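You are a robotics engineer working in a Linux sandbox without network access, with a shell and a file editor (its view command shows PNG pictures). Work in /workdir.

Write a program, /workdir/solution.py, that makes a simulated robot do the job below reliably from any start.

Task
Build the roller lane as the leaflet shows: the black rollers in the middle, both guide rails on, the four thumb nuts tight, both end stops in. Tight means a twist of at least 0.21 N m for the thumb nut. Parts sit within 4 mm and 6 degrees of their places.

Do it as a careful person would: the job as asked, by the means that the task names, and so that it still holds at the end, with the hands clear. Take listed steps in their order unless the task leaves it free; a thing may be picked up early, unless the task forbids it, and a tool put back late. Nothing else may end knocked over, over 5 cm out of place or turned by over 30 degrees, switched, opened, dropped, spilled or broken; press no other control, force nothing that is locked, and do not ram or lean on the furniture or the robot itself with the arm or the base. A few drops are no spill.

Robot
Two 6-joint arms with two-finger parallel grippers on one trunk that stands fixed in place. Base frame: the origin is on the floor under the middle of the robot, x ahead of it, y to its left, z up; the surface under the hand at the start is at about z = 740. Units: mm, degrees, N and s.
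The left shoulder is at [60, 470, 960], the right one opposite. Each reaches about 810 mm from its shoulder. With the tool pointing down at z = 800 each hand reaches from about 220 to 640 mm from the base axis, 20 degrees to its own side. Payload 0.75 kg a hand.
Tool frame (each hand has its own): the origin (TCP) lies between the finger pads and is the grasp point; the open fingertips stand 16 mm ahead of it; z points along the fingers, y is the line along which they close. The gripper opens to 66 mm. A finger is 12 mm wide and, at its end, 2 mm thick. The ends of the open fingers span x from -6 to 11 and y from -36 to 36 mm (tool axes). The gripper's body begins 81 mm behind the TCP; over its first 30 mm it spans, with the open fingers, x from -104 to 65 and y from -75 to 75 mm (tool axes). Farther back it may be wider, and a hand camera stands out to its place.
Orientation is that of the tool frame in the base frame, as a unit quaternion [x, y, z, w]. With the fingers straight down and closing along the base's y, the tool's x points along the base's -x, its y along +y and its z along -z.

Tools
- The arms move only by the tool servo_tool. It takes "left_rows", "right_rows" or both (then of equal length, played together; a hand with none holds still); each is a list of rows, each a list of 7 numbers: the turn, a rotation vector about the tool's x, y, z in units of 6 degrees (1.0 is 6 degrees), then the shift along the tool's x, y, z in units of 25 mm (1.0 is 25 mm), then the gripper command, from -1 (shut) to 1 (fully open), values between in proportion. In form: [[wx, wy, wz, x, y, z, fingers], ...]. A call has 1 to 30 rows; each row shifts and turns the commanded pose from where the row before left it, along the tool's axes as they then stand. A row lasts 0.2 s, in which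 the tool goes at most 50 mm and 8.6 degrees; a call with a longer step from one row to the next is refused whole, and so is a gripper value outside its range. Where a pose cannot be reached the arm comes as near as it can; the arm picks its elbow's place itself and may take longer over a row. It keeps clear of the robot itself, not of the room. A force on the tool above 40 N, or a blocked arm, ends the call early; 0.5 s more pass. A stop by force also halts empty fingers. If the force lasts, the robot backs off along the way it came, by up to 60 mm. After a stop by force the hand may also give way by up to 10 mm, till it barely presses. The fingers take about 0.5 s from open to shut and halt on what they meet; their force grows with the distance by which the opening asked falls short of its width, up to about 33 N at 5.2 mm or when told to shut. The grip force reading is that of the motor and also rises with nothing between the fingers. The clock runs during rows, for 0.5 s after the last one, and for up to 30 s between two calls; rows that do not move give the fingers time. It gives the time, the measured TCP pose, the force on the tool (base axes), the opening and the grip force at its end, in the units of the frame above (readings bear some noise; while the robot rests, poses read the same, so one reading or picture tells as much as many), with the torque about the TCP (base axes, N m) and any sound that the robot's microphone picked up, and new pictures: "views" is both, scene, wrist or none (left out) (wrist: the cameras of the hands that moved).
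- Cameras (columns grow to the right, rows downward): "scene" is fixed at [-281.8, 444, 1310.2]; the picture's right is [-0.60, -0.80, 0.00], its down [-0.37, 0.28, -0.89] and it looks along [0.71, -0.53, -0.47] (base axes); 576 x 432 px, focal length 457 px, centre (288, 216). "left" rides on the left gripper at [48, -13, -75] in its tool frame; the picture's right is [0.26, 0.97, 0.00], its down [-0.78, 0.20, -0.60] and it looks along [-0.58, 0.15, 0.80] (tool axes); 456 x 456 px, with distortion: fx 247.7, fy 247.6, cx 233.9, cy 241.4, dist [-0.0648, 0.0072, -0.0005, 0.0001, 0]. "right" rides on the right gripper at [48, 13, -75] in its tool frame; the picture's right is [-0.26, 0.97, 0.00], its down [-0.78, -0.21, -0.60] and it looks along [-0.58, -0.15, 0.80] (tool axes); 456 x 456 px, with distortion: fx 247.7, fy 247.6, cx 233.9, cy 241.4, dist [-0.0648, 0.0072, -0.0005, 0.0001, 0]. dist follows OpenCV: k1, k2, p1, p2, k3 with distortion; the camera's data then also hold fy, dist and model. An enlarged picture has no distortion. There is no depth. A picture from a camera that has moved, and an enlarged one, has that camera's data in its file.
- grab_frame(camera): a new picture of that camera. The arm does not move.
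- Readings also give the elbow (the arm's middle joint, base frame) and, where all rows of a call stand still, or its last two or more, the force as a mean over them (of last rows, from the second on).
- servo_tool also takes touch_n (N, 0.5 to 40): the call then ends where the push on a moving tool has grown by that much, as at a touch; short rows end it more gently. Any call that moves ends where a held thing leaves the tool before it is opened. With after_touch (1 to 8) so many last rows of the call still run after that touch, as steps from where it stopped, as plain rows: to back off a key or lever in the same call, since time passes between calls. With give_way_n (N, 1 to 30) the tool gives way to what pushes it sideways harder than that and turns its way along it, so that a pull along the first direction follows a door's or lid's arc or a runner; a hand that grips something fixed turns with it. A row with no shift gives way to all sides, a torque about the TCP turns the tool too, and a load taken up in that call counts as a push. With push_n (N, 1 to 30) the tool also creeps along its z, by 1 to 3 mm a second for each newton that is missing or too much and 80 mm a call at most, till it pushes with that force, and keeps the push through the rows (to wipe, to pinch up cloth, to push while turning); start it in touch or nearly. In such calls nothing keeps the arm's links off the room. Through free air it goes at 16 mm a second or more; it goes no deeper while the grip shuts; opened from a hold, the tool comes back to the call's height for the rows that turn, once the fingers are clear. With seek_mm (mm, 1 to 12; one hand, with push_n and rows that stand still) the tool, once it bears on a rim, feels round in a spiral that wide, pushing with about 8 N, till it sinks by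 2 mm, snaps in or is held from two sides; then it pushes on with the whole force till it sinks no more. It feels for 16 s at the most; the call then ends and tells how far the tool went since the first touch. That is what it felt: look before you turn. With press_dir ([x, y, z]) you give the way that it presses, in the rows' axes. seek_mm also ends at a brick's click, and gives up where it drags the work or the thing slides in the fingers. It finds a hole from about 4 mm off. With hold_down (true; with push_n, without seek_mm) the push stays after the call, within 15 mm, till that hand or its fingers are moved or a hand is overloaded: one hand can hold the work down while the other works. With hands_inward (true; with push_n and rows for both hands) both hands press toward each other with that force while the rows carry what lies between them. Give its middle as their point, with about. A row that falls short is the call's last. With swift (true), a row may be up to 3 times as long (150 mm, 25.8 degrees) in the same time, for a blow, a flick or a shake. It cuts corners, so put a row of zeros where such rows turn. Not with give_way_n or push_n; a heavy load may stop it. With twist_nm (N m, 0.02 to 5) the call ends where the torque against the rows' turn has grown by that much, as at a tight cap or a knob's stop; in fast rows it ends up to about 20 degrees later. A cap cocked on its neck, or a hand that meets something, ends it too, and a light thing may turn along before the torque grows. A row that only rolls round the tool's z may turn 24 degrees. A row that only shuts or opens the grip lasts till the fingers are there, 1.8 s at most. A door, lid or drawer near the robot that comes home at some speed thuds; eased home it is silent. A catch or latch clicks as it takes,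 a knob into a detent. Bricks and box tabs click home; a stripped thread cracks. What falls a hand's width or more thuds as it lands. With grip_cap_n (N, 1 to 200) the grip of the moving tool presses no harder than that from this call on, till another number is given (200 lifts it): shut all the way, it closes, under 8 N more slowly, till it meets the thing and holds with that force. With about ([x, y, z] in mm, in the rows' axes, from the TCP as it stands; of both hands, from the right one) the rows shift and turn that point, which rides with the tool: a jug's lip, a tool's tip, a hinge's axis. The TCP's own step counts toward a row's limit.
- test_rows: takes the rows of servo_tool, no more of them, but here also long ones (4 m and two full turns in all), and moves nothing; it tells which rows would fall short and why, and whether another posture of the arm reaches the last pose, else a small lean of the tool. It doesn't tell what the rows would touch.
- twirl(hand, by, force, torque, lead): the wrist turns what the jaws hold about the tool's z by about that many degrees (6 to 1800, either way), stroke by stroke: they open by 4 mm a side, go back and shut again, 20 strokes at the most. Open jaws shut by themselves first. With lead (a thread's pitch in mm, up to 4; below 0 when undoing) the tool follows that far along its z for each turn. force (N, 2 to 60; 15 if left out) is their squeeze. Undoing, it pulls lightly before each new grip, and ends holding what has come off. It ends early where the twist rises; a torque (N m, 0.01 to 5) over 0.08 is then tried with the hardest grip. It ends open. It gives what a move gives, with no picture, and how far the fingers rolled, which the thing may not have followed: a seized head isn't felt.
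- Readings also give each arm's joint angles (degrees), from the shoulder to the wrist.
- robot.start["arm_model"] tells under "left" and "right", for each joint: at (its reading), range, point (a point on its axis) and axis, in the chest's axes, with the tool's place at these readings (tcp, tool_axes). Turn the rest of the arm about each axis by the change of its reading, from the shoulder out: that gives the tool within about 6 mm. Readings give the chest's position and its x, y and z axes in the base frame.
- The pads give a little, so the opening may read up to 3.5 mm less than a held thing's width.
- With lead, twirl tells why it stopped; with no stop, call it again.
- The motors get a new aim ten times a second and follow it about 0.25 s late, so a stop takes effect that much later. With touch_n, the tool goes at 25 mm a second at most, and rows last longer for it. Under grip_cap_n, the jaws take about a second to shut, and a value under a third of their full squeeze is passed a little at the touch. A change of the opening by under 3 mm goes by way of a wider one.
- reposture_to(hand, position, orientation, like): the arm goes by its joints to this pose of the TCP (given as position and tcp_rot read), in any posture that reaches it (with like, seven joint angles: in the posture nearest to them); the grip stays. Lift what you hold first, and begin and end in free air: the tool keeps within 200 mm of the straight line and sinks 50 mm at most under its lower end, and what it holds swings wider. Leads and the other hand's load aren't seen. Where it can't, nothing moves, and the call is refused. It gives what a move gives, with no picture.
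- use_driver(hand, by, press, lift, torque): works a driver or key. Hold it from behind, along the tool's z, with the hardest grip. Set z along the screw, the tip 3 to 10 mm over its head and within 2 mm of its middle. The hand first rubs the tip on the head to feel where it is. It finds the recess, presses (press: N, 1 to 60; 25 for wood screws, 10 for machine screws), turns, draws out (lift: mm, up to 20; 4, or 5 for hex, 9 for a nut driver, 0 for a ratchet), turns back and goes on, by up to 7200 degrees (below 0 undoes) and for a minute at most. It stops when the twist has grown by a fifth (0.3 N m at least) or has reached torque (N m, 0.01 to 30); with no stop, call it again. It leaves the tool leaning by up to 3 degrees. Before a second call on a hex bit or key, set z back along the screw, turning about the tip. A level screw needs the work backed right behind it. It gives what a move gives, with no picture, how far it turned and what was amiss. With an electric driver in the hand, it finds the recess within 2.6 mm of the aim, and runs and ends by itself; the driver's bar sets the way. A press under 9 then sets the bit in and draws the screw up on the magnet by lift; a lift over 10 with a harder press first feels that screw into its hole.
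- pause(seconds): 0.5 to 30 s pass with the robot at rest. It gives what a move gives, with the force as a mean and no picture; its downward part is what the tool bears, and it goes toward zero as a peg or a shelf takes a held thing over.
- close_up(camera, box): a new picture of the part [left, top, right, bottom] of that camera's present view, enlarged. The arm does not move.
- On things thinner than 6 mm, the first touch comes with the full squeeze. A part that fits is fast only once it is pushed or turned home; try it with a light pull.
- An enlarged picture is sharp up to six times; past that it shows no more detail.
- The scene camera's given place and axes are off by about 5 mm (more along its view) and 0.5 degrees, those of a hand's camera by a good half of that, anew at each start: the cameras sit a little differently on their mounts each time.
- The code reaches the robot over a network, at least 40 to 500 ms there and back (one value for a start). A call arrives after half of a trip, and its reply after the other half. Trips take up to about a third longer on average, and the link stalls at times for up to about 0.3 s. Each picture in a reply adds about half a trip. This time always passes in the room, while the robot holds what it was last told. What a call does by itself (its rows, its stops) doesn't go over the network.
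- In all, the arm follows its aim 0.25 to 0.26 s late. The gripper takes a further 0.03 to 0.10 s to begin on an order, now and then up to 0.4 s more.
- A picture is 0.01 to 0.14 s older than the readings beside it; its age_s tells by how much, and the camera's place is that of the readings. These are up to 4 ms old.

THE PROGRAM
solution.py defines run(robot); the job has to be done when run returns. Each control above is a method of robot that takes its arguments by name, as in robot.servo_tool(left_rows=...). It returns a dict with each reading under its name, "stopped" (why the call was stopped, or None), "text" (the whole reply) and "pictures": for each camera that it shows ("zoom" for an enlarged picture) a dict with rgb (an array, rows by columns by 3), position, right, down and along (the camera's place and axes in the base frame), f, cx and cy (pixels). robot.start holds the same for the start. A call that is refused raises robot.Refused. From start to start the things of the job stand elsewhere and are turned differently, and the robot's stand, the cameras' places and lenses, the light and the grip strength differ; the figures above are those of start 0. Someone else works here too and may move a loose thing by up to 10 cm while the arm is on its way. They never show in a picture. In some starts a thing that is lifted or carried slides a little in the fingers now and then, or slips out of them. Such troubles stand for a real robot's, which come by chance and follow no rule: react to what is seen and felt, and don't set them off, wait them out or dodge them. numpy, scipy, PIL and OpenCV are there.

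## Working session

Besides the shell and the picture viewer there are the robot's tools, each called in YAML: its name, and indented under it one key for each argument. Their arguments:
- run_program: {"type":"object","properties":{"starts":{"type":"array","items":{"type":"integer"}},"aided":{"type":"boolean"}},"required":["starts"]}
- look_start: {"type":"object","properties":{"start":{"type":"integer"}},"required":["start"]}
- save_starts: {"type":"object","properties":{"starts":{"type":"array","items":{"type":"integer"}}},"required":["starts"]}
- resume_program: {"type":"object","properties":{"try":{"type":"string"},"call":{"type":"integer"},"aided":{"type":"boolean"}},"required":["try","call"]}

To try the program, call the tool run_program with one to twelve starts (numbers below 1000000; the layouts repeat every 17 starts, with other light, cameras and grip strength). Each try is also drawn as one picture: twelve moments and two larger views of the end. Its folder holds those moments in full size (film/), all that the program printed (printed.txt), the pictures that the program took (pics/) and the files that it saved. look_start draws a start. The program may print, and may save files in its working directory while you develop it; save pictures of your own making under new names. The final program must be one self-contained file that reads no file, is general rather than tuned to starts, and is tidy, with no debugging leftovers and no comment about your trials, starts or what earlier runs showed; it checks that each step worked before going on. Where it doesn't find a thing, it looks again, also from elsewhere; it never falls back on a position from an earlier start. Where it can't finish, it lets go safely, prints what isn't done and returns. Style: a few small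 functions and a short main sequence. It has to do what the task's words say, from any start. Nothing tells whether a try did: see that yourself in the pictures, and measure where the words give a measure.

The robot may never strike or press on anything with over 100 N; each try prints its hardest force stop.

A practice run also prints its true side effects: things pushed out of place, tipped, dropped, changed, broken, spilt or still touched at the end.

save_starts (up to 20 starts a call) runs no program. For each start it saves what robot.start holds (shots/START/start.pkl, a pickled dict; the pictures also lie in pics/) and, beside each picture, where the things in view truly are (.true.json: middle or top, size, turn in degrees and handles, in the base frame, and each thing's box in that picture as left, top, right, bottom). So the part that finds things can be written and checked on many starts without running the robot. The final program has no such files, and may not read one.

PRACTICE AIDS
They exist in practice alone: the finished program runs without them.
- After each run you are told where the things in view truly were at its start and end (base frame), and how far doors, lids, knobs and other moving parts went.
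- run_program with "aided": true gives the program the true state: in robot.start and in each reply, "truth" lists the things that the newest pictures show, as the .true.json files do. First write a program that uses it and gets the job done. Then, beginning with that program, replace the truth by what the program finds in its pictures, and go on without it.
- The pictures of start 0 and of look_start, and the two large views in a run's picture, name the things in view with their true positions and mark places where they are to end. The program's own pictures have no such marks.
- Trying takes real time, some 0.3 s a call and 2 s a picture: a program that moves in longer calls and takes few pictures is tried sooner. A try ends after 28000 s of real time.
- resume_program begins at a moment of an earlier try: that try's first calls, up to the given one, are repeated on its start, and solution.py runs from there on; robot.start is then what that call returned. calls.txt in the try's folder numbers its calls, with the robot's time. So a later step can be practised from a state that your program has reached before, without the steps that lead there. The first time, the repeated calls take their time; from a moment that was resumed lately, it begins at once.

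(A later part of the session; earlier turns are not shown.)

```bash
cd /workdir; cat src/d_arm.py src/e_cell.py src/f_move.py
```

```text
# ---------------------------------------------------------------- the arms

OPEN, PAD, ROW_UNITS = 66.0, np.array([2.5, 0, 10]), np.repeat([25, 6], 3)


def as_rows(command, poses, width):
    """The rows that lead the commanded pose through some poses, and where they leave it."""
    rows = []
    for goal in poses:
        step = (to_twist(inv(command) @ goal) / ROW_UNITS).round(3)
        command = command @ from_twist(step * ROW_UNITS)
        rows.append(np.r_[step[3:], step[:3], np.clip(width / 33 - 1, -1, 1)].tolist())
    return rows, command


def camera_pose(data):
    u, _, v = np.linalg.svd(np.c_[data["right"], data["down"], data["along"]])
    return pose(data["position"], u @ v)


class Slack:
    """Learns from pictures how far a tool truly lies from where its motors read it."""

    # Joint zeros, sag, gear errors, the place of the frame, that of the fingers, and what drifts as the arm moves.
    SIGMA = np.r_[[1.0, 1.5, 2, 3, 3, 3], [.3] * 4, [.15] * 12, [15, 15, 4, .3, .3, 1.2], [.4, .3, .5, .15, .15, .15],
                  [.05, .05, .06, .12, .12, .12], [.25] * 3]
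    DRIFT = slice(34, 43)

    def __init__(self, shoulder):
        self.shoulder, self.at = shoulder, None
        self.mean, self.cov = np.zeros(len(self.SIGMA)), np.diag(self.SIGMA ** 2)

    def features(self, read):
        q = joints(self.shoulder, read)
        per_joint, p, back = jacobian(self.shoulder, q), read[:3, 3], read[:3, :3].T
        _, axes, points = links(self.shoulder, q)
        sag = (axes * cross(p - 110 * read[:3, 2] - points, -Z)).sum(1)[1:5] / [300, 200, 100, 100]
        base = np.block([[back, back @ np.radians(cross(np.eye(3), p - [500, 0, TABLE_Z])).T], [0 * back, back]])
        q = np.radians(q)
        return np.hstack([per_joint, per_joint[:, 1:5] * sag, per_joint * np.sin(q), per_joint * np.cos(q),
                          base, np.eye(6), per_joint, np.eye(6)[:, :3]])

    def moved(self, read):
        """Lets the local part of what was learnt fade with the way gone."""
        if self.at is not None:
            far, turned = gap(self.at, read)
            keep = np.ones(len(self.mean))
            keep[self.DRIFT] = np.exp(-far / 200 - turned / 50)
            self.mean = self.mean * keep
            self.cov = self.cov * np.outer(keep, keep) + np.diag((1 - keep ** 2) * self.SIGMA ** 2)
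        self.at = read

    def true(self, read):
        return read @ from_twist(self.features(read) @ self.mean)

    def read(self, true, rounds=3):
        read = true
        for _ in range(rounds):
            read = true @ inv(from_twist(self.features(read) @ self.mean))
        return read

    def doubt(self, read):
        f = self.features(read)
        return f @ self.cov @ f.T + spread(.15, .05)

    def learn(self, read, seen, seen_cov):
        f, doubt = self.features(read), self.doubt(read)
        gain = self.cov @ f.T @ np.linalg.inv(doubt)
        self.mean = self.mean + gain @ (to_twist(inv(read) @ seen) - f @ self.mean)
        self.cov = self.cov - gain @ (doubt - seen_cov) @ gain.T


class Arm:
    """One arm with its gripper and camera. Poses are true ones unless they are called read or command."""

    def __init__(self, cell, name):
        self.cell, self.name, self.side = cell, name, 1 if name == "left" else -1
        start = cell.robot.start
        self.shoulder = np.add(start["chest position"], start["arm_model"][name]["point"][1])
        self.slack = Slack(self.shoulder)
        self.tool, self.limbs = Body(PALM), Body()
        self.fingers = [Body(solids, parent=self.tool) for solids in FINGERS]
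        self.bodies = self.fingers + [self.tool, self.limbs]
        self.width, self.held, self.played = OPEN, None, 0
        self.note(start)
        self.command = self.read
        self.relax()
        self.camera = Body(local=inv(self.read) @ camera_pose(start["pictures"][name]), parent=self.tool,
                           cov=spread(2.5, 2, 3, .35, .35, .35))

    def note(self, reply):
        """Takes in the readings of a reply."""
        get = lambda key: reply[f"{self.name}_{key}"]
        self.read = pose(get("position"), Rotation.from_quat(get("tcp_rot")).as_matrix())
        self.posture, self.q = list(get("joint angles")), joints(self.shoulder, self.read)
        self.opening, self.torque = get("opening"), get("ft_torque")
        self.cell.squeeze = max(self.cell.squeeze, get("finger_force"))
        self.force, self.torque, self.grip_force = np.array(get("wrist_force")), np.array(self.torque), get("finger_force")  #dbg
        self.slack.moved(self.read)
        self.tool.local, self.tool.cov = self.slack.true(self.read), self.slack.doubt(self.read)
        for side, finger in zip((-1, 1), self.fingers):
            finger.local = pose([0, side * self.opening / 2, 0])
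        self.limbs.solids = [Solid(*ends, "hand", sharp=False) for ends in limb_ends(self.shoulder, self.q)]

    @property
    def pose(self):
        return self.tool.local

    @property
    def other(self):
        return self.cell.right if self.side > 0 else self.cell.left

    @property
    def mass(self):
        return MASSES[self.held.kind] if self.held else 0.0

    def relax(self):
        """Aims at where the arm is, so that it pushes on nothing."""
        self.target, self.aim, self.way, self.trim = self.q, self.q, np.zeros(6), np.zeros(6)

    def anchor(self):
        """Sets the robot's commanded pose anew, at where the arm is."""
        self.relax()
        command = links(self.shoulder, self.q + lead(self.shoulder, self.q, 0, self.mass))[0]
        with suppress(Trouble):
            self.cell.call("reposture_to", hand=self.name, position=command[:3, 3].tolist(), like=self.posture,
                           orientation=Rotation.from_matrix(command[:3, :3]).as_quat().tolist())
            self.command, self.played = command, 0

    def angles(self, goal):
        return joints(self.shoulder, self.slack.read(goal))

    def rows(self, q, width):
        """The rows toward these joint angles, each joint led by as much as its friction holds it back."""
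        ahead = q + self.trim
        turning = np.abs(ahead - self.aim) > [.03, .2, .06, .06, .06, .06]
        self.way = np.where(turning, np.sign(ahead - self.aim), self.way)
        led = (ahead + lead(self.shoulder, q, self.way, self.mass)).clip(JOINT_LOW, JOINT_HIGH)
        start, command = self.command, links(self.shoulder, led)[0]
        far, turned = gap(start, command)
        n = int(max(far / 45, turned / 8.3)) + 1
        rows, self.command = as_rows(start, [blend(start, command, (k + 1) / n) for k in range(n)], width)
        self.aim, self.target, self.width, self.played = np.where(turning, ahead, self.aim), q, width, self.played + n
        return rows

    def can_follow(self, path):
        """Whether the robot finds a path within its reach and clear of itself."""
        poses = [links(self.shoulder, q)[0] for q in path[::-(len(path) // 30 + 1)][::-1]]
        rows = as_rows(self.command, poses, self.width)[0]
        return "fall short" not in self.cell.call("test_rows", **{f"{self.name}_rows": rows})["text"]

    def play(self, path, widths=None, **options):
        """Runs through joint angles. Tells whether it was stopped."""
        widths = np.broadcast_to(self.width if widths is None else widths, len(path))
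        rows = [row for q, width in zip(path, widths) for row in self.rows(q, float(width))]
        for k in range(0, len(rows), 30):
            reply = self.cell.call("servo_tool", **{f"{self.name}_rows": rows[k:k + 30]}, **options)
            if "the robot's body" in reply["text"]:
                self.cell.trunk.local = shifted(self.cell.trunk.local, 3 * (X + Z))
            if reply["stopped"] or "out of reach" in reply["text"]:
                for arm in self.cell.arms:
                    arm.command = arm.read
                    arm.anchor()
                return True
        return False

    def set_fingers(self, width, **options):
        return self.play([self.target] * 2, width, **options)

    @property
    def goal(self):
        """The pose that the arm was last sent to."""
        return self.slack.true(links(self.shoulder, self.target)[0])

    def line(self, goal, step=8.0):
        """Joint angles along a straight line to a pose."""
        start, end = links(self.shoulder, self.target)[0], self.slack.read(goal)
        far, turned = gap(start, end)
        n = int(max(far / step, 3 * turned / step)) + 1
        return [joints(self.shoulder, blend(start, end, (k + 1) / n)) for k in range(n)]

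    def room(self, read, mass, bearable):
        """How far a pose and a load leave the arm from each of its limits; from 1 on it is at ease."""
        q, far = joints(self.shoulder, read), np.linalg.norm(read[:3, 3] - HAND * read[:3, 2] - self.shoulder)
        return np.array([(602 - far) / 25, (far - 200) / 60, (69.6 - q[1]) / 5, (110 - abs(q[3])) / 60, (q[4] - 12) / 20,
                         (121 - q[4]) / 15, (168 - abs(q[5])) / 30, (125 - abs(q[0])) / 20,
                         (bearable - sum(burden(self.shoulder, q, mass))) / 2.2])

    def strain(self, goal, mass=0.0, bearable=HOLDS):
        """How near to its limits a pose and a load take the arm: 0 is easy, infinite is out of reach."""
        if np.linalg.norm(goal[:3, 3] - HAND * goal[:3, 2] - self.shoulder) > 635:
            return np.inf
        room = self.room(self.slack.read(goal, 1), mass, bearable)
        return np.inf if room.min() < 0 else ((1 - room).clip(0) ** 2).sum()

    def hull(self, goal, width=None, load=None):
        """The arm with the tool at a pose and a load in the fingers."""
        half = (self.width if width is None else width) / 2
        corners = [ends.reshape(-1, 3) for ends in limb_ends(self.shoulder, joints(self.shoulder, goal))]
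        corners += corners_of((PALM, goal), *((solids, goal @ pose([0, s * half, 0])) for s, solids in zip((-1, 1), FINGERS)))
        return Hull(corners + (corners_of((load.solids, goal @ load.local)) if load else []))

    def clearance(self, goal, obstacles, width=None, load=None):
        """How far the arm, with the tool at a pose, is from touching anything."""
        distances = self.hull(goal, width, load).distances(obstacles, goal[:3, :3])
        return min(distances[:len(PALM) + 2].min() - 4, distances.min())

    def miss(self, goal, points):
        """How far some points that ride on the tool are from where the goal puts them."""
        return apply(goal, points) - apply(self.pose, points)

    def steps(self, points, shifts, tilt=(0, 0, 0), shoulder_cost=5.0):
        """Joint steps that shift points on the tool, with as little tilt and work for the sticky shoulder as may be."""
        j = jacobian(self.shoulder, self.q)
        rates = [self.pose[:3, :3] @ (j[:3] + np.radians(cross(j[3:].T, p)).T) for p in points]
        weight = np.tile([1, 1, .6], len(points)) / np.sqrt(len(points))
        a = np.vstack([np.vstack(rates) * weight[:, None], j[3:], np.diag([.7, shoulder_cost, .7, .5, .5, .3])])
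        return np.linalg.lstsq(a, np.r_[np.ravel(shifts) * weight, tilt, np.zeros(6)], rcond=None)[0]

    def correct(self, goal, points, gain=.7, play=0.0, **more):
        """Trims the command by a share of what these points miss their places by, beyond some play."""
        miss = self.miss(goal, points)
        miss *= (1 - play / np.linalg.norm(miss, axis=1, keepdims=True).clip(1e-6)).clip(0)
        self.trim = self.trim + gain * self.steps(points, miss, to_twist(inv(self.pose) @ goal)[3:], **more)

    def settle(self, goal, within=1.0, tries=8):
        """Corrects the command till the pads rest where the goal puts them, asking a little less with each try."""
        for k in range(tries):
            if np.linalg.norm(self.miss(goal, [PAD]) * [1, 1, .6]) < within + k / 5:
                return
            self.correct(goal, [PAD], shoulder_cost=2.5)
            if self.play([self.angles(goal)]):
                return


# ---------------------------------------------------------------- the work place

class Cell:
    """The robot, and what it knows of the things on the table."""

    def __init__(self, robot):
        self.robot = robot
        self.frame = Body(frame_solids(), pose([520, 0, TABLE_Z]))
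        self.stands = Body(stand_solids(), parent=self.frame)
        self.bounds = Body(bound_solids(), parent=self.frame)
        self.beyond = Body(beyond_solids(), parent=self.frame)
        self.trunk = Body(trunk_solids(), pose(robot.start["chest position"]))
        self.parts, self.built, self.tight, self.losses = [], {}, set(), []
        self.setbacks, self.dice, self.squeeze = 0, np.random.default_rng(0), 20.0
        self.arms = self.left, self.right = Arm(self, "left"), Arm(self, "right")
        self.scene_camera = Body(local=camera_pose(robot.start["pictures"]["scene"]), cov=spread(20, 1))

    def call(self, tool, **arguments):
        try:
            reply = getattr(self.robot, tool)(**arguments)
        except self.robot.Refused as refusal:
            raise Trouble(f"{tool} was refused: {refusal}")
        if "left_position" in reply:
            for arm in self.arms:
                arm.note(reply)
        return reply

    @property
    def progress(self):
        return len(self.built) + len(self.tight)

    def whim(self):
        """A random cost, which makes the choices differ after repeated setbacks."""
        return self.dice.uniform(0, .5 * np.clip(self.setbacks - 1, 0, 3))

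    def add(self, kind, where, parent=None):
        self.parts.append(Body(SHAPES[kind], kind=kind))
        self.parts[-1].put(where, parent, spread(3, 3, 2, 2, 2, 2))
        return self.parts[-1]

    def forget(self, part):
        self.parts.remove(part)
        self.losses.append(apply(inv(self.frame.pose), part.position)[:2])
        self.built = {seat: p for seat, p in self.built.items() if p is not part}

    def on(self, parent):
        """The parts that ride on the frame or on a tool or, for None, lie loose."""
        return [p for p in self.parts if p.parent is parent]

    def missing(self):
        return [kind for kind, count in COUNTS.items() if sum(p.kind == kind for p in self.parts) < count]

    def bodies(self):
        return [self.frame, self.stands, self.beyond] + self.parts + self.left.bodies + self.right.bodies

    def obstacles(self, arm, skip=(), with_other=True):
        """What an arm must keep clear of."""
        things = [self.frame, self.stands, self.bounds, self.trunk] + self.parts + arm.other.bodies * with_other
        return Hull(corners_of(*((b.solids, b.pose) for b in things if b not in skip and not b.rides_on(arm.tool))))

    def picture(self, arm=None, around=None):
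        """A picture from a hand's camera or the scene camera, enlarged around some points if they are given."""
        name, camera = (arm.name, arm.camera) if arm else ("scene", self.scene_camera)
        if around is not None:
            whole = Picture(self.robot.start["pictures"][name], camera)
            pixels = whole.project(around)[0]
            zoom = np.clip((whole.size / (np.ptp(pixels, axis=0) + 24)).min(), 1, 6)
            half = whole.size / zoom / 2
            middle = np.clip((pixels.min(0) + pixels.max(0)) / 2, half, whole.size - half)
            if zoom > 1.15:
                corners = np.r_[middle - half, middle + half].round().astype(int).tolist()
                return Picture(self.call("close_up", camera=name, box=corners)["pictures"]["zoom"], camera)
        return Picture(self.call("grab_frame", camera=name)["pictures"][name], camera)

    def measure(self, pictures, parts=(), learn=True):
        """Fits these parts, and the hands and cameras that matter, to the pictures. Returns the matched edges."""
        arms = [a for a in self.arms if any(b.rides_on(a.tool) for b in [*(p.camera for p in pictures), *parts])]
        carriers = [a.tool for a in arms] + [self.scene_camera] * any(p.camera is self.scene_camera for p in pictures)
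        believed = [b.local for b in carriers]
        wanted = [self.frame, self.stands, *parts, *self.on(self.frame), *(f for a in arms for f in a.fingers if a.held)]
        edges, covs = fit(pictures, self.bodies(), wanted, [*carriers, *parts])
        shifts = [(part, lengthwise(edges, part)) for part in parts if part.kind != "nut"]
        if any(shift for _, shift in shifts):
            trace("   lengthwise", [(p.kind, s) for p, s in shifts])  #dbg
            for part, shift in shifts:
                part.local = part.local @ pose(shift * X)
            edges, covs = fit(pictures, self.bodies(), wanted, [*carriers, *parts], priors=believed + [p.local for p in parts])
        if learn and agreement(edges)[0] > .5:
            for arm, cov in zip(arms, covs):
                arm.slack.learn(arm.read, arm.pose, cov)
                arm.tool.cov = arm.slack.doubt(arm.read)
        else:
            for body, local in zip(carriers, believed):
                body.local = local
        return edges


# ---------------------------------------------------------------- finding a way

def grip(point, lean):
    """Tool pose on a part: the pads at this point of it, closing along its y, the fingers leaning toward its x."""
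    rotation = turn(Y, -lean) @ np.diag([-1.0, 1, -1])
    return pose(point - rotation @ PAD, rotation)


def way_out(tool):
    """The direction in which the fingers slide off a thing: as steeply as can be or, in free air, straight back."""
    return unit(Z - tool[:3, 1] * tool[2, 1]) if tool[2, 3] < TABLE_Z + 185 else -tool[:3, 2]


def raised(arm, tool, by):
    """A pose higher up, drawn toward the shoulder as far as the reach demands."""
    inward = unit((arm.shoulder - tool[:3, 3]) * [1, 1, 0])
    poses = (shifted(tool, by * Z + back * inward) for back in (0, 10, 25, 50, -25, -60))
    return next((p for p in poses if arm.strain(p) < np.inf), None)


def routes(arm, goal):
    """Ways to a pose as corners in the joints: straight, over what is in the way, and drawn back toward the shoulder."""
    here, end = arm.goal, arm.angles(goal)
    for up, down in ((0, 0), (0, 40), (40, 0), (40, 40), (0, 90), (90, 0), (90, 40), (40, 90), (90, 90), (150, 150)):
        lifted = [raised(arm, tool, by) for tool, by in ((here, up), (goal, down)) if by]
        if all(tool is not None for tool in lifted):
            yield [arm.target] + [arm.angles(tool) for tool in lifted] + [end]
    dice = np.random.default_rng(0)
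    for _ in range(60):
        vias = [q + dice.normal([0, -18, 12, 0, 10, 0], [12, 14, 14, 10, 15, 15]) for q in (arm.target, end)]
        if all(arm.strain(arm.slack.true(links(arm.shoulder, q)[0])) < np.inf for q in vias):
            yield [arm.target, *vias, end]


def travel(arm, goal):
    """Takes an arm to a pose through free air."""
    if arm.played > 200:
        arm.anchor()
    obstacles, margin = arm.cell.obstacles(arm), 28 if arm.held and arm.held.kind == "rail" else 18
    room = lambda tool: arm.clearance(tool, obstacles, load=arm.held)
    ends = [(tool[:3, 3], room(tool)) for tool in (arm.goal, goal)]
    best = (-margin / 2, None)
    for corners in routes(arm, goal):
        path, worst = [q for a, b in zip(corners, corners[1:]) for q in sweep(arm.shoulder, a, b)], 0.0
        for tool in (arm.slack.true(links(arm.shoulder, q)[0]) for q in path):
            needed = min([margin] + [least - 3 + .15 * np.linalg.norm(tool[:3, 3] - p) for p, least in ends])
            worst = min(worst, room(tool) - needed)
            if worst < best[0]:
                break
        if worst > best[0] and arm.can_follow(path):
            best = (worst, path)
        if best[0] == 0:
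            break
    if best[1] is None:
        raise Trouble(f"no free way for the {arm.name} arm")
    arm.trim = np.zeros(6)
    if arm.play(best[1]):
        raise Trouble(f"the {arm.name} arm was stopped on its way")
    trace("travel", arm.name, len(best[1]), best[0], arm.q - arm.target)  #dbg


def park(arm):
    """Takes an arm to its own side, out of the other one's way."""
    goal = pose(arm.shoulder + [290, -arm.side * 40, 20], turn(Z, -arm.side * 8) @ np.diag([-1.0, 1, -1]))
    if max(gap(arm.goal, goal)) > 15:
        travel(arm, goal)


def look_at(arm, points, near=220.0, slope=40.0):
    """Takes a hand to where its camera has a free view of these points, at best from so near and so steeply."""
    cell, middle, options = arm.cell, np.mean(points, axis=0), []
    for azimuth in range(0, 360, 20):
        for steep in (22, 35, 50, 65, 80):
            rotation = turn(Z, azimuth) @ turn(Y, steep - 70) @ np.diag([-1.0, 1, -1])
            sight = rotation @ turn(Y, -20) @ Z
            for far in near * np.array([.8, 1, 1.3, 1.7, 2.2]):
                tool = pose(middle - far * sight - rotation @ arm.camera.local[:3, 3], rotation)
                options.append((abs(np.log(far / near)) * 1.5 + abs(steep - slope) / 60 + cell.whim(), tool))
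    options.sort(key=lambda o: o[0])
    obstacles = cell.obstacles(arm)
    sight = [b for b in cell.bodies() if not b.rides_on(arm.tool) and b is not arm.limbs]
    best = (np.inf, None)
    for cost, tool in options:
        if cost > best[0]:
            break
        q = joints(arm.shoulder, tool)
        cost += arm.strain(tool) + (np.maximum([abs(q[0]) - 60, q[2] - 125, abs(q[5]) - 110], 0) / [20, 20, 80]) @ [1, 1, 1]
        if cost < best[0]:
            eye = (tool @ arm.camera.local)[:3, 3]
            hidden = cast(sight, eye, unit(points - eye))[0] < np.linalg.norm(points - eye, axis=1) - 3
            cost += 4 * hidden.mean()
            if cost < best[0] and arm.clearance(tool, obstacles, load=arm.held) > 35:
                best = (cost, tool)
    if best[1] is None:
        raise Trouble(f"the {arm.name} camera finds no place to look from")
    travel(arm, best[1])
```

```bash
cd /workdir; cat src/h_hand.py src/i_carry.py
```

```text
# ---------------------------------------------------------------- grips and seats

def spun(axis, angles, cost=0.0, about=(0, 0, 0)):
    """Turns of a part about an axis through a point, each with what it costs."""
    return [(cost * abs(a), pose(about) @ pose(rotation=turn(axis, a)) @ pose(np.negative(about))) for a in angles]


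def combined(first, second):
    return [(a + b, s @ t) for a, s in first for b, t in second]


def grips_along(places, height, leans, far, steep):
    grips = [((x / far) ** 2 + (lean / steep) ** 2, grip([x, 0, height], lean)) for x in places for lean in leans]
    return sorted(grips, key=lambda g: g[0])


class Kind:
    """How one kind of part is handled: its widths along y and z, its grips, the turns that leave it the same, the points
    that must fit, the shifts and turns that its seat leaves free, and the odd grips for one that has fallen over."""

    def __init__(self, widths, grips, turns, points, play, rocking=((0.0, pose()),), odd_grips=()):
        self.widths, self.grips, self.turns, self.play = widths, grips, turns, np.array(play)
        self.points, self.picks, self.odd_grips = np.array(points, float), combined(turns, rocking), list(odd_grips)

    def jaws(self, hold=SAME):
        """The part's width between the fingers in a grip, and how far they open to go round it."""
        width = self.widths[int(abs(hold[2, 1]) > .7)]
        return width, np.clip(width + 13, 22, OPEN) if width < 40 else OPEN


# The load (kg) times its lever (mm) that the pads keep from turning, for each newton of squeeze.
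LEVERAGE = .5
FLIPS = spun(Z, (0, 180))
ROLLER = Kind((2 * ROLLER_RADIUS,) * 2, grips_along((0, -15, -30), 0, (-15, 0, 12, 24, 36, 45), 25, 40),
              combined(FLIPS, spun(X, range(-48, 49, 8), 1 / 60)), [(-BAR_X, 0, 0), (BAR_X, 0, 0)], (1, 0, 0, 0, 0, 0))
RAIL = Kind((5, RAIL_FOOT), grips_along((0, -30, 30, -55, -65, -75, -83, -90, -99), 26, (-25, -12, 0, 15, 30, 40, 48), 60, 60),
            FLIPS, [(-STUD_Y, 0, 0), (STUD_Y, 0, 0)], (1, 1, 0, 0, 0, 1), spun(X, (0, 7, -7, 14, -14), .12, (0, 0, 26)),
            combined([(0, pose(2 * Z, turn(X, 90)))], grips_along((0, -30, 30, -60), 11, (-25, 0, 20, 40), 60, 60)))
RIM_GRIPS = [(0, grip([x, 0, z], lean + more)) for x, z, lean in ((-72, 54, 90), (72, 54, -90), (-50, 16, 180), (50, 16, 180))
             for more in (0, 22, -22, 45, -45)]
EAR_GRIPS = [(up / 2 + abs(lean) / 20, pose(54 * Z, turn(X, 90)) @ grip([x, 0, up], lean))
             for x in (-81.5, 81.5) for up, lean in ((3, 0), (4, 20), (4, -20), (6.2, 0), (7, 10), (7, -10))]
STOP = Kind((4, STOP_TOP - 25.5), grips_along((0, -30, 30, -60), 66, (-15, 0, 15, 30, 45), 70, 60), FLIPS,
            [(-80, 0, 25), (80, 0, 25)], (1, 1, 0, 1, 0, 0), spun(X, (0, 3, -3, 6, -6), .3, (0, 0, 66)), RIM_GRIPS + EAR_GRIPS)
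NUT = Kind((2 * NUT_RADIUS,) * 2, [((lean / 60) ** 2, grip([0, 0, 12 + lean / 14], lean)) for lean in (0, 15, 25, 35, 42, 48, 54)],
           spun(Z, range(0, 360, 15)), [(0, 0, 0)], (0, 0, 1, 0, 0, 0),
           odd_grips=[((12 - z) / 10, grip([0, 0, z], lean)) for lean in range(60, 301, 15) for z in (12, 9)])
KINDS = {"steel": ROLLER, "black": ROLLER, "rail": RAIL, "stop": STOP, "nut": NUT}


class Seat:
    """A place for a part, in lane axes. The part comes to it from hover, meets its rim and is in at depth, all above it."""

    def __init__(self, name, kind, local, rim=0.0, hover=22.0, depth=1.0, turns=None, grips=None, giver=None):
        self.name, self.kind, self.local, self.rim, self.hover, self.depth = name, kind, local, rim, hover, depth
        self.turns, self.grips, self.giver = turns or KINDS[kind].turns, grips or KINDS[kind].grips, giver


def rail_turns():
    """A rail also goes over its studs while it is rolled onto one edge of its foot."""
    rolled = spun(X, [0] + [s * a for a in (5, 9, 12, 14, 16, 18, 20, 22, 24, 26, 28) for s in (1, -1)], 1 / 7, (0, 0, RAIL_FOOT / 2))
    return combined(FLIPS, [(cost ** 2, shifted(t, 12 * abs(t[2, 1]) * Z)) for cost, t in rolled])


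ROLLER_SEATS = [Seat(f"{kind} roller {k + 1}", kind, pose([0, NOTCHES[k], AXLE_Z]), 10, 42)
                for k, kind in enumerate(("steel", "black", "black", "steel"))]
RAIL_SEATS = [Seat(f"{row} guide rail", "rail", pose([x, 0, BAR_TOP], ALONG), 21, 40, turns=rail_turns())
              for row, x in (("far", BAR_X), ("near", -BAR_X))]
NUT_SEATS = [Seat(f"{row} {side} thumb nut", "nut", pose([x, y, BAR_TOP + RAIL_FOOT]), 16.5, 32, 9.5)
             for side, y in (("right", -STUD_Y), ("left", STUD_Y)) for row, x in (("far", BAR_X), ("near", -BAR_X))]
STOP_SEATS = [Seat(f"{side} end stop", "stop", pose([0, y, STOP_Z]), 48, 62) for side, y in (("left", SLOT_Y), ("right", -SLOT_Y))]
SEATS = ROLLER_SEATS + RAIL_SEATS + NUT_SEATS + STOP_SEATS


def free_stands(cell, kind):
    """The empty places in the holder for an end stop, and in the rack and the notches for a roller."""
    seats = [Seat("holder", kind, place, 16, 32) for place in HOLDER if kind == "stop"]
    if KINDS[kind] is ROLLER:
        seats += [Seat("notch", kind, seat.local, seat.rim, seat.hover) for seat in ROLLER_SEATS]
        seats += [Seat("rack", kind, place, 6, 35) for place in RACK]
    lying = cell.on(None) + cell.on(cell.frame)
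    return [seat for seat in seats if all(gap(cell.frame.pose @ seat.local, p.pose)[0] > 30 for p in lying)]


def spare_seats(cell, part):
    """Free places in which a part can be left for a while."""
    kind, frame = part.kind, cell.frame.pose
    if kind not in ("nut", "rail"):
        return free_stands(cell, kind)
    places = [pose([x, y, 0], ALONG) for x in (-210, -165, -80, 0, 60) for y in range(-468, 469, 52) if x < -150 or abs(y) > 200]
    others = Hull(corners_of(*((b.solids, b.pose) for b in [cell.frame, cell.stands] + cell.parts if b is not part)))
    rooms = [Hull(corners_of((SHAPES[kind], frame @ place))).distances(others, frame[:3, :3]).min() for place in places]
    return [Seat("table", kind, place, turns=[(cost + max(45 - room, 0) / 20, t) for cost, t in KINDS[kind].turns])
            for place, room in zip(places, rooms) if room > 18]


def meetings(cell, part):
    """Where a hand can hold out a roller or an end stop by one end, for the other hand to take."""
    if part.kind in ("nut", "rail"):
        return []
    height, grips = (66, (-30, -60)) if part.kind == "stop" else (0, (-15, -30))
    middle = apply(inv(cell.frame.pose), cell.left.shoulder / 2 + cell.right.shoulder / 2)
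    seats = []
    for x in middle[0] + np.array([265, 320, 375]):
        turns = [(cost + max(TABLE_EDGE + 90 - x, 0) / 60, t) for cost, t in spun(X, (0, 15, -15), .02, height * Z)]
        seats += [Seat("hand", part.kind, pose([x, middle[1], 165 - height], turn(Z, -90 * arm.side)), hover=0, turns=turns,
                       grips=grips_along(grips, height, (36, 45), 50, 100), giver=arm) for arm in cell.arms if not arm.other.held]
    return seats if all(gap(cell.frame.pose @ s.local, part.pose)[0] > 35 for s in seats) else []


# ---------------------------------------------------------------- choosing a move

class Move:
    """An arm takes a part with a grip and sets it in a seat; first and last are the part's turns at both ends."""

    def __init__(self, cost=np.inf, arm=None, part=None, seat=None, hold=None, first=None, last=None):
        self.cost, self.arm, self.part, self.seat, self.hold, self.first, self.last = cost, arm, part, seat, hold, first, last

    def __lt__(self, other):
        return self.cost < other.cost


def easiest(arm, hold, where, turns, rise, obstacles, width, limit, *load):
    """Among the turns of a part at a place, the one in which the arm holds it best, and its cost."""
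    options = []
    for cost, t in turns:
        tool = where @ t @ hold
        if cost < limit:
            cost += arm.strain(tool, *load)
        if cost < limit:
            options.append((cost + arm.strain(shifted(tool, rise * Z), *load) / 2, len(options), t, tool))
    for cost, _, t, tool in sorted(o for o in options if o[0] < limit):
        room = min(arm.clearance(shifted(tool, up * way_out(tool)), obstacles, width) for up in (0, 15))
        if room > 1.5:
            return cost + max(5 - room, 0) / 4, t
    return np.inf, None


def firm(cell, part, grips):
    """Those grips in which a part does not swing down."""
    return [(cost, hold) for cost, hold in grips if abs(apply(hold, PAD)[0]) * MASSES[part.kind] < LEVERAGE * cell.squeeze]


def choose(arm, part, seat, source=None, limit=np.inf):
    """The cheapest way for an arm to bring a part, from where it is or from a source, into a seat."""
    cell, kind, mass, best = arm.cell, KINDS[part.kind], MASSES[part.kind], Move(limit)
    held = arm.held is part and source is None
    at_seat = cell.obstacles(arm, [part], with_other=False)
    at_source = cell.obstacles(arm, [part], with_other=arm.other.held is part and source is None)
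    for cost, hold in [(0.0, inv(part.local))] if held else firm(cell, part, seat.grips):
        cost += cell.whim()
        more, last = easiest(arm, hold, cell.frame.pose @ seat.local, seat.turns, seat.hover, at_seat,
                             kind.jaws(hold)[0] + 10, best.cost - cost, mass)
        cost, first = cost + more, None
        if not held and cost < best.cost:
            more, first = easiest(arm, hold, part.pose if source is None else source, kind.picks, 35, at_source,
                                  kind.jaws(hold)[1], best.cost - cost, mass, LIFTS)
            cost += more
        best = min(best, Move(cost, arm, part, seat, hold, first, last))
    return best if best.arm else Move()


def cheapest(cell, parts, seat, limit=np.inf):
    best = Move(limit)
    for part in parts:
        for arm in cell.arms:
            if arm.held in (None, part) and seat.giver in (None, arm):
                best = min(best, choose(arm, part, seat, limit=best.cost))
    return best if best.arm else Move()


def any_grips(cell, part):
    """The moves, as yet without a seat, by which a hand gets hold of a part at all."""
    kind = KINDS[part.kind]
    for arm in cell.arms:
        if arm.held is part:
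            yield Move(0, arm, part, hold=inv(part.local))
        elif not arm.held:
            obstacles = cell.obstacles(arm, [part], with_other=arm.other.held is part)
            for cost, hold in firm(cell, part, kind.grips + kind.odd_grips):
                more, first = easiest(arm, hold, part.pose, kind.picks, 35, obstacles, kind.jaws(hold)[1], 6, MASSES[part.kind], LIFTS)
                if first is not None:
                    yield Move(cost + more, arm, part, hold=hold, first=first)


def room_between(arm, kind, where, hold, other_hold):
    """How near a hand comes to the other one, which holds a part, while it closes on that part or leaves it."""
    tool, (shut, wide), other = where @ hold, kind.jaws(hold), arm.other.hull(where @ other_hold, kind.jaws(other_hold)[0])
    return min(arm.clearance(shifted(tool, back * way_out(tool)), other, width) for back, width in ((0, shut), (0, wide), (15, wide), (35, wide)))


def regrip(cell, part):
    """A move that takes a part with any grip, and holds it out for the other hand to take with a usual one."""
    kind, mass, dice, picks, options = KINDS[part.kind], MASSES[part.kind], cell.dice, list(any_grips(cell, part)), []
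    picks = [pick for pick in picks if pick.arm.held is not part] or picks
    seconds, middle = combined(kind.turns, firm(cell, part, kind.grips)[:12]), (cell.left.shoulder + cell.right.shoulder) / 2
    for rotation in Rotation.random(30000 if picks else 0, 0).as_matrix():
        pick, (cost, second) = picks[dice.integers(len(picks))], seconds[dice.integers(len(seconds))]
        at = [middle[0] + dice.uniform(270, 400), middle[1] + dice.uniform(-70, 70), TABLE_Z + 240]
        where = pose(at - rotation @ (pick.hold + second)[:3, 3] / 2, rotation)
        tools = where @ pick.hold, where @ second
        if max(tool[2, 2] for tool in tools) < 0 and all(tool[2, 3] > TABLE_Z + 195 for tool in tools):
            cost += pick.cost + pick.arm.strain(tools[0], mass) + max(TABLE_EDGE + 90 - apply(inv(cell.frame.pose), at)[0], 0) / 60
            if cost < np.inf:
                cost += sum(pick.arm.other.strain(shifted(tools[1], back * way_out(tools[1])), mass, LIFTS) for back in (0, 50))
                options.append((cost, len(options), pick, where, second))
    for cost, _, pick, where, second in sorted(o for o in options if o[0] < np.inf):
        if room_between(pick.arm, kind, where, pick.hold, second) > 3 and room_between(pick.arm.other, kind, where, second, pick.hold) > 3:
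            seat = Seat("hand", part.kind, inv(cell.frame.pose) @ where, hover=0)
            return Move(cost, pick.arm, part, seat, pick.hold, pick.first, SAME)
    return Move()


def plan(cell, seat, first=()):
    """The next move toward filling a seat: into it, or to a place where the part can be taken anew."""
    parts = [p for p in cell.parts if p.kind == seat.kind and p not in cell.built.values()]
    parts = [p for p in parts if p in (cell.left.held, cell.right.held)] or first or parts
    if not parts:
        raise Trouble(f"no part is known for the {seat.name}")
    best = cheapest(cell, parts, seat)
    for detour, stages in ((1.5, meetings), (2.5, spare_seats)):
        onward = [(choose(arm, parts[0], seat, cell.frame.pose @ stage.local, best.cost - detour), stage)
                  for stage in stages(cell, parts[0]) for arm in cell.arms if arm is not stage.giver and best.cost > detour]
        for later, stage in sorted((o for o in onward if o[0].arm), key=lambda o: o[0].cost):
            move = cheapest(cell, parts, stage, best.cost - detour - later.cost)
            move.cost += detour + later.cost
            best = min(best, move)
    best = best if best.arm else min(regrip(cell, part) for part in parts)
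    if best.arm is None:
        raise Trouble(f"no hand can bring a part to the place of the {seat.name}")
    return best


# ---------------------------------------------------------------- taking and placing

def holds(arm):
    """Whether the fingers stand as far apart as the part that they should hold is wide."""
    return abs(arm.opening - KINDS[arm.held.kind].jaws(inv(arm.held.local))[0]) < 4.5 and arm.opening > 1.5


def looseness(hold):
    """Which of a part's shifts and turns a grip leaves to friction: 1 for these, 0 for the others."""
    closing = np.abs(hold[:3, 1]).round()
    return np.r_[1 - closing, closing]


def seen_in_hand(arm, part):
    """Looks, with this arm's camera first, how a part sits in the fingers that hold it."""
    doubt = np.where(looseness(inv(part.local)), [3, 3, 3, 4, 4, 4], [.5, .5, .5, 1.5, 1, 1])
    return locate(arm.cell, close_looks(arm, part), part, doubt)


def slide(arm, goal, width=None, step=6.0):
    """Moves a tool along a straight line near things."""
    if arm.play(arm.line(goal, step), width):
        raise Trouble(f"the {arm.name} hand was stopped")


def let_go(arm):
    """Opens the fingers a little and draws them off."""
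    arm.held = None
    arm.relax()
    arm.set_fingers(min(arm.opening + 12, OPEN))
    arm.play(arm.line(shifted(arm.pose, 35 * way_out(arm.pose)), 6))


def sight(arm, part):
    """Looks from close by whether a part, and what lies round it, still are where they were."""
    cell, believed, count = arm.cell, part.pose, len(arm.cell.parts)
    if part is arm.other.held:
        there = seen_in_hand(arm, part)
    else:
        near = [p for p in cell.on(None) if p is not part
                and np.linalg.norm(np.vstack(corners_of((p.solids, p.pose))) - part.position, axis=1).min() < 130]
        edges = confirm(cell, [cell.picture(arm)], [part], near)
        if part.kind == "rail" and part in cell.parts and gap(believed, part.pose)[0] > 3:
            cell.forget(part)
        show(edges, "pick")  #dbg
        trace("sight", part.kind, to_twist(inv(believed) @ part.pose), agreement(edges, part), error_of(cell, part))  #dbg
        there = len(cell.parts) == count
    if not there:
        raise Trouble("things are not where they were")


def take(move):
    """Grips a part, from the table or from the other hand, and lifts it."""
    arm, part, kind = move.arm, move.part, KINDS[move.part.kind]
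    tool = lambda up: shifted(part.pose @ move.first @ move.hold, up * way_out(part.pose @ move.first @ move.hold))
    if arm.other.held is not part:
        park(arm.other)
    arm.width = OPEN
    travel(arm, next((tool(up) for up in (65, 50) if arm.strain(tool(up)) < np.inf), tool(35)))
    sight(arm, part)
    slide(arm, tool(28), kind.jaws(move.hold)[1], 8)
    arm.settle(tool(28), 1.5)
    sight(arm, part)
    slide(arm, tool(4), step=5)
    arm.correct(arm.goal, [PAD])
    slide(arm, tool(0))
    arm.settle(tool(0))
    if np.linalg.norm(arm.miss(tool(0), [PAD])) > 4:
        raise Trouble(f"the fingers do not get down to the {part.kind}")
    arm.set_fingers(0)
    trace("gripped", part.kind, to_twist(inv(tool(0)) @ arm.pose), arm.opening)  #dbg
    up, giving = shifted(tool(0), 35 * Z), arm.other.held is part
    slid = to_twist(move.hold @ inv(arm.pose) @ part.pose @ move.first) * looseness(move.hold)
    before, (part.local, part.parent, arm.held) = (part.local, part.parent), (inv(move.hold) @ from_twist(slid), arm.tool, part)
    if not holds(arm):
        part.local, part.parent = before
        let_go(arm)
        if not giving:
            arm.cell.forget(part)
        raise Trouble(f"the fingers missed the {part.kind}")
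    if giving:
        let_go(arm.other)
        park(arm.other)
    else:
        slide(arm, up, step=5)


def wiggle(arm, points, radius):
    """Joint steps that take the points round a small circle, and swing a long part to and fro."""
    arms = apply(arm.pose, points)
    across = cross(Z, arms - arms.mean(0)) / max(np.ptp(arms, axis=0).max() / 2, 1)
    return [arm.steps(points, radius * (np.cos(a) * X + np.sin(a) * Y + np.sin(1.5 * a) * across), shoulder_cost=30)
            for a in np.arange(16) * np.pi / 4]


def lower(arm, seat, where, press=8.0):
    """Lowers the held part straight into a seat, feeling round where it rests on the rim. Tells whether it went in."""
    part = arm.held
    goal, points = where @ inv(part.local), apply(part.local, KINDS[part.kind].points)
    height = lambda: -arm.miss(goal, points)[:, 2].mean()
    level = (apply(arm.goal, points) - apply(goal, points))[:, 2].mean()
    lag, waits, stalls = 0.0, 0, 0
    while height() > seat.depth + (stalls > 0) * (11 if seat in RAIL_SEATS else 2.5):
        before, off = height(), np.linalg.norm(arm.miss(goal, points)[:, :2], axis=1).max()
        free = before > seat.rim - 2.5
        arm.correct(shifted(goal, before * Z), points, .6 if free else .45, 0 if free else .8, shoulder_cost=15)
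        if before > seat.rim + 2:
            lag = min(before - level, 20)
        if seat.rim + 1 < before < seat.rim + 6 and off > (.8 if seat.kind in ("nut", "rail") else 1.4) and waits < 5:
            waits += 1
        else:
            level = max(level - np.clip((before - seat.rim - 4) / 2, 2.5, 6), before - lag - press)
        q = arm.angles(shifted(goal, level * Z))
        path = [q + step for step in wiggle(arm, points, .7 + .3 * stalls)] if stalls else []
        if stalls > 7 or arm.play(path + [q]) or not holds(arm) or off > 12:
            return False
        pressing = before - lag - level > press - .5
        stalls = stalls + 1 if pressing and before - height() < .7 else 0
        trace("   down %.1f h %.1f lag %.1f stalls %d" % (level, height(), lag, stalls), arm.miss(goal, points)[:, :2].ravel())  #dbg
    return True


def misfit(part, where, seat):
    """How far a part is from sitting in a seat: sideways and in height (mm), and in tilt (degrees)."""
    points = KINDS[part.kind].points
    miss = min((apply(part.pose, points) - apply(where @ t, points) for _, t in FLIPS), key=np.linalg.norm)
    if KINDS[part.kind] is ROLLER:
        return np.abs(miss @ where[:3, 1]).max(), miss[:, 2].max() - seat.depth, 0
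    tilt = np.degrees(np.arccos(np.clip(part.pose[2, 2], -1, 1)))
    return np.linalg.norm(miss[:, :2], axis=1).max(), miss[:, 2].mean() - seat.depth, tilt


def sits(part, where, seat, doubt=0.0):
    sideways, high, tilt = misfit(part, where, seat)
    return sideways < 4.5 + doubt and high < 2 + doubt and tilt < 5.5 + doubt


def claim(cell):
    """Counts as built the parts that sit in their seats, and takes them to be exactly there but for their play."""
    for seat in SEATS:
        home, kind = cell.frame.pose @ seat.local, KINDS[seat.kind]
        for part in cell.on(None) + cell.on(cell.frame):
            if cell.built.get(seat, part) is part and part.kind == seat.kind and sits(part, home, seat):
                exact = min((home @ t for _, t in kind.turns), key=lambda t: gap(t, part.pose)[1])
                part.put(exact @ from_twist(to_twist(inv(exact) @ part.pose) * kind.play), cell.frame, part.cov)
                cell.built[seat] = part


def place(move):
    """Sets the held part in its seat, lets go and looks whether it sits there."""
    arm, part, seat, cell = move.arm, move.part, move.seat, move.arm.cell
    home = cell.frame.pose @ seat.local
    where = home @ move.last
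    hover = lambda: shifted(where, seat.hover * Z) @ inv(part.local)
    park(arm.other)
    travel(arm, hover())
    if seat.hover == 0:
        return
    look_at(arm.other, apply(shifted(where, seat.rim * Z), KINDS[part.kind].points) - 6 * X)
    if not seen_in_hand(arm, part):
        raise Trouble(f"the {part.kind} is not seen in the fingers")
    trace("in hand", error_of(cell, part))  #dbg
    if arm.strain(hover()) + arm.strain(where @ inv(part.local)) == np.inf:
        return
    slide(arm, hover())
    if not lower(arm, seat, where):
        raise Trouble(f"the {part.kind} does not go in")
    part.put(shifted(home, (seat.depth - 1) * Z) @ min((t for _, t in KINDS[part.kind].turns), key=lambda t: gap(t, move.last)[1]), None, part.cov)
    let_go(arm)
    for _ in range(3):
        if not locate(cell, close_looks(arm, part), part, (1.5, 1.5, 3, 4, 2, .7)):
            cell.forget(part)
            raise Trouble(f"the {part.kind} did not stay where it was put")
        trace("PLACED", seat.name, misfit(part, home, seat), error_of(cell, part))  #dbg
        if seat.name == "table" or sits(part, home, seat):
            return claim(cell)
        cell.call("pause", seconds=10)
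    raise Trouble(f"the {part.kind} does not sit right")


def carry_out(move):
    trace("MOVE", move.arm.name, move.part.kind, move.part.position, "->", move.seat.name, move.seat.local[:3, 3], "cost", move.cost, "grip", move.hold[0, 3], np.degrees(np.arcsin(move.hold[0, 2])), "tilt", np.degrees(np.arccos(move.last[2, 2])), "call", move.arm.cell.n)  #dbg
    if move.arm.held is not move.part:
        take(move)
    place(move)


def put_aside(cell, part):
    """Brings a part to the handiest free place."""
    best = Move()
    for spare in spare_seats(cell, part):
        best = min(best, cheapest(cell, [part], spare, best.cost))
    best = best if best.arm else regrip(cell, part)
    if best.arm is None:
        raise Trouble(f"there is no place to leave the {part.kind}")
    carry_out(best)
```

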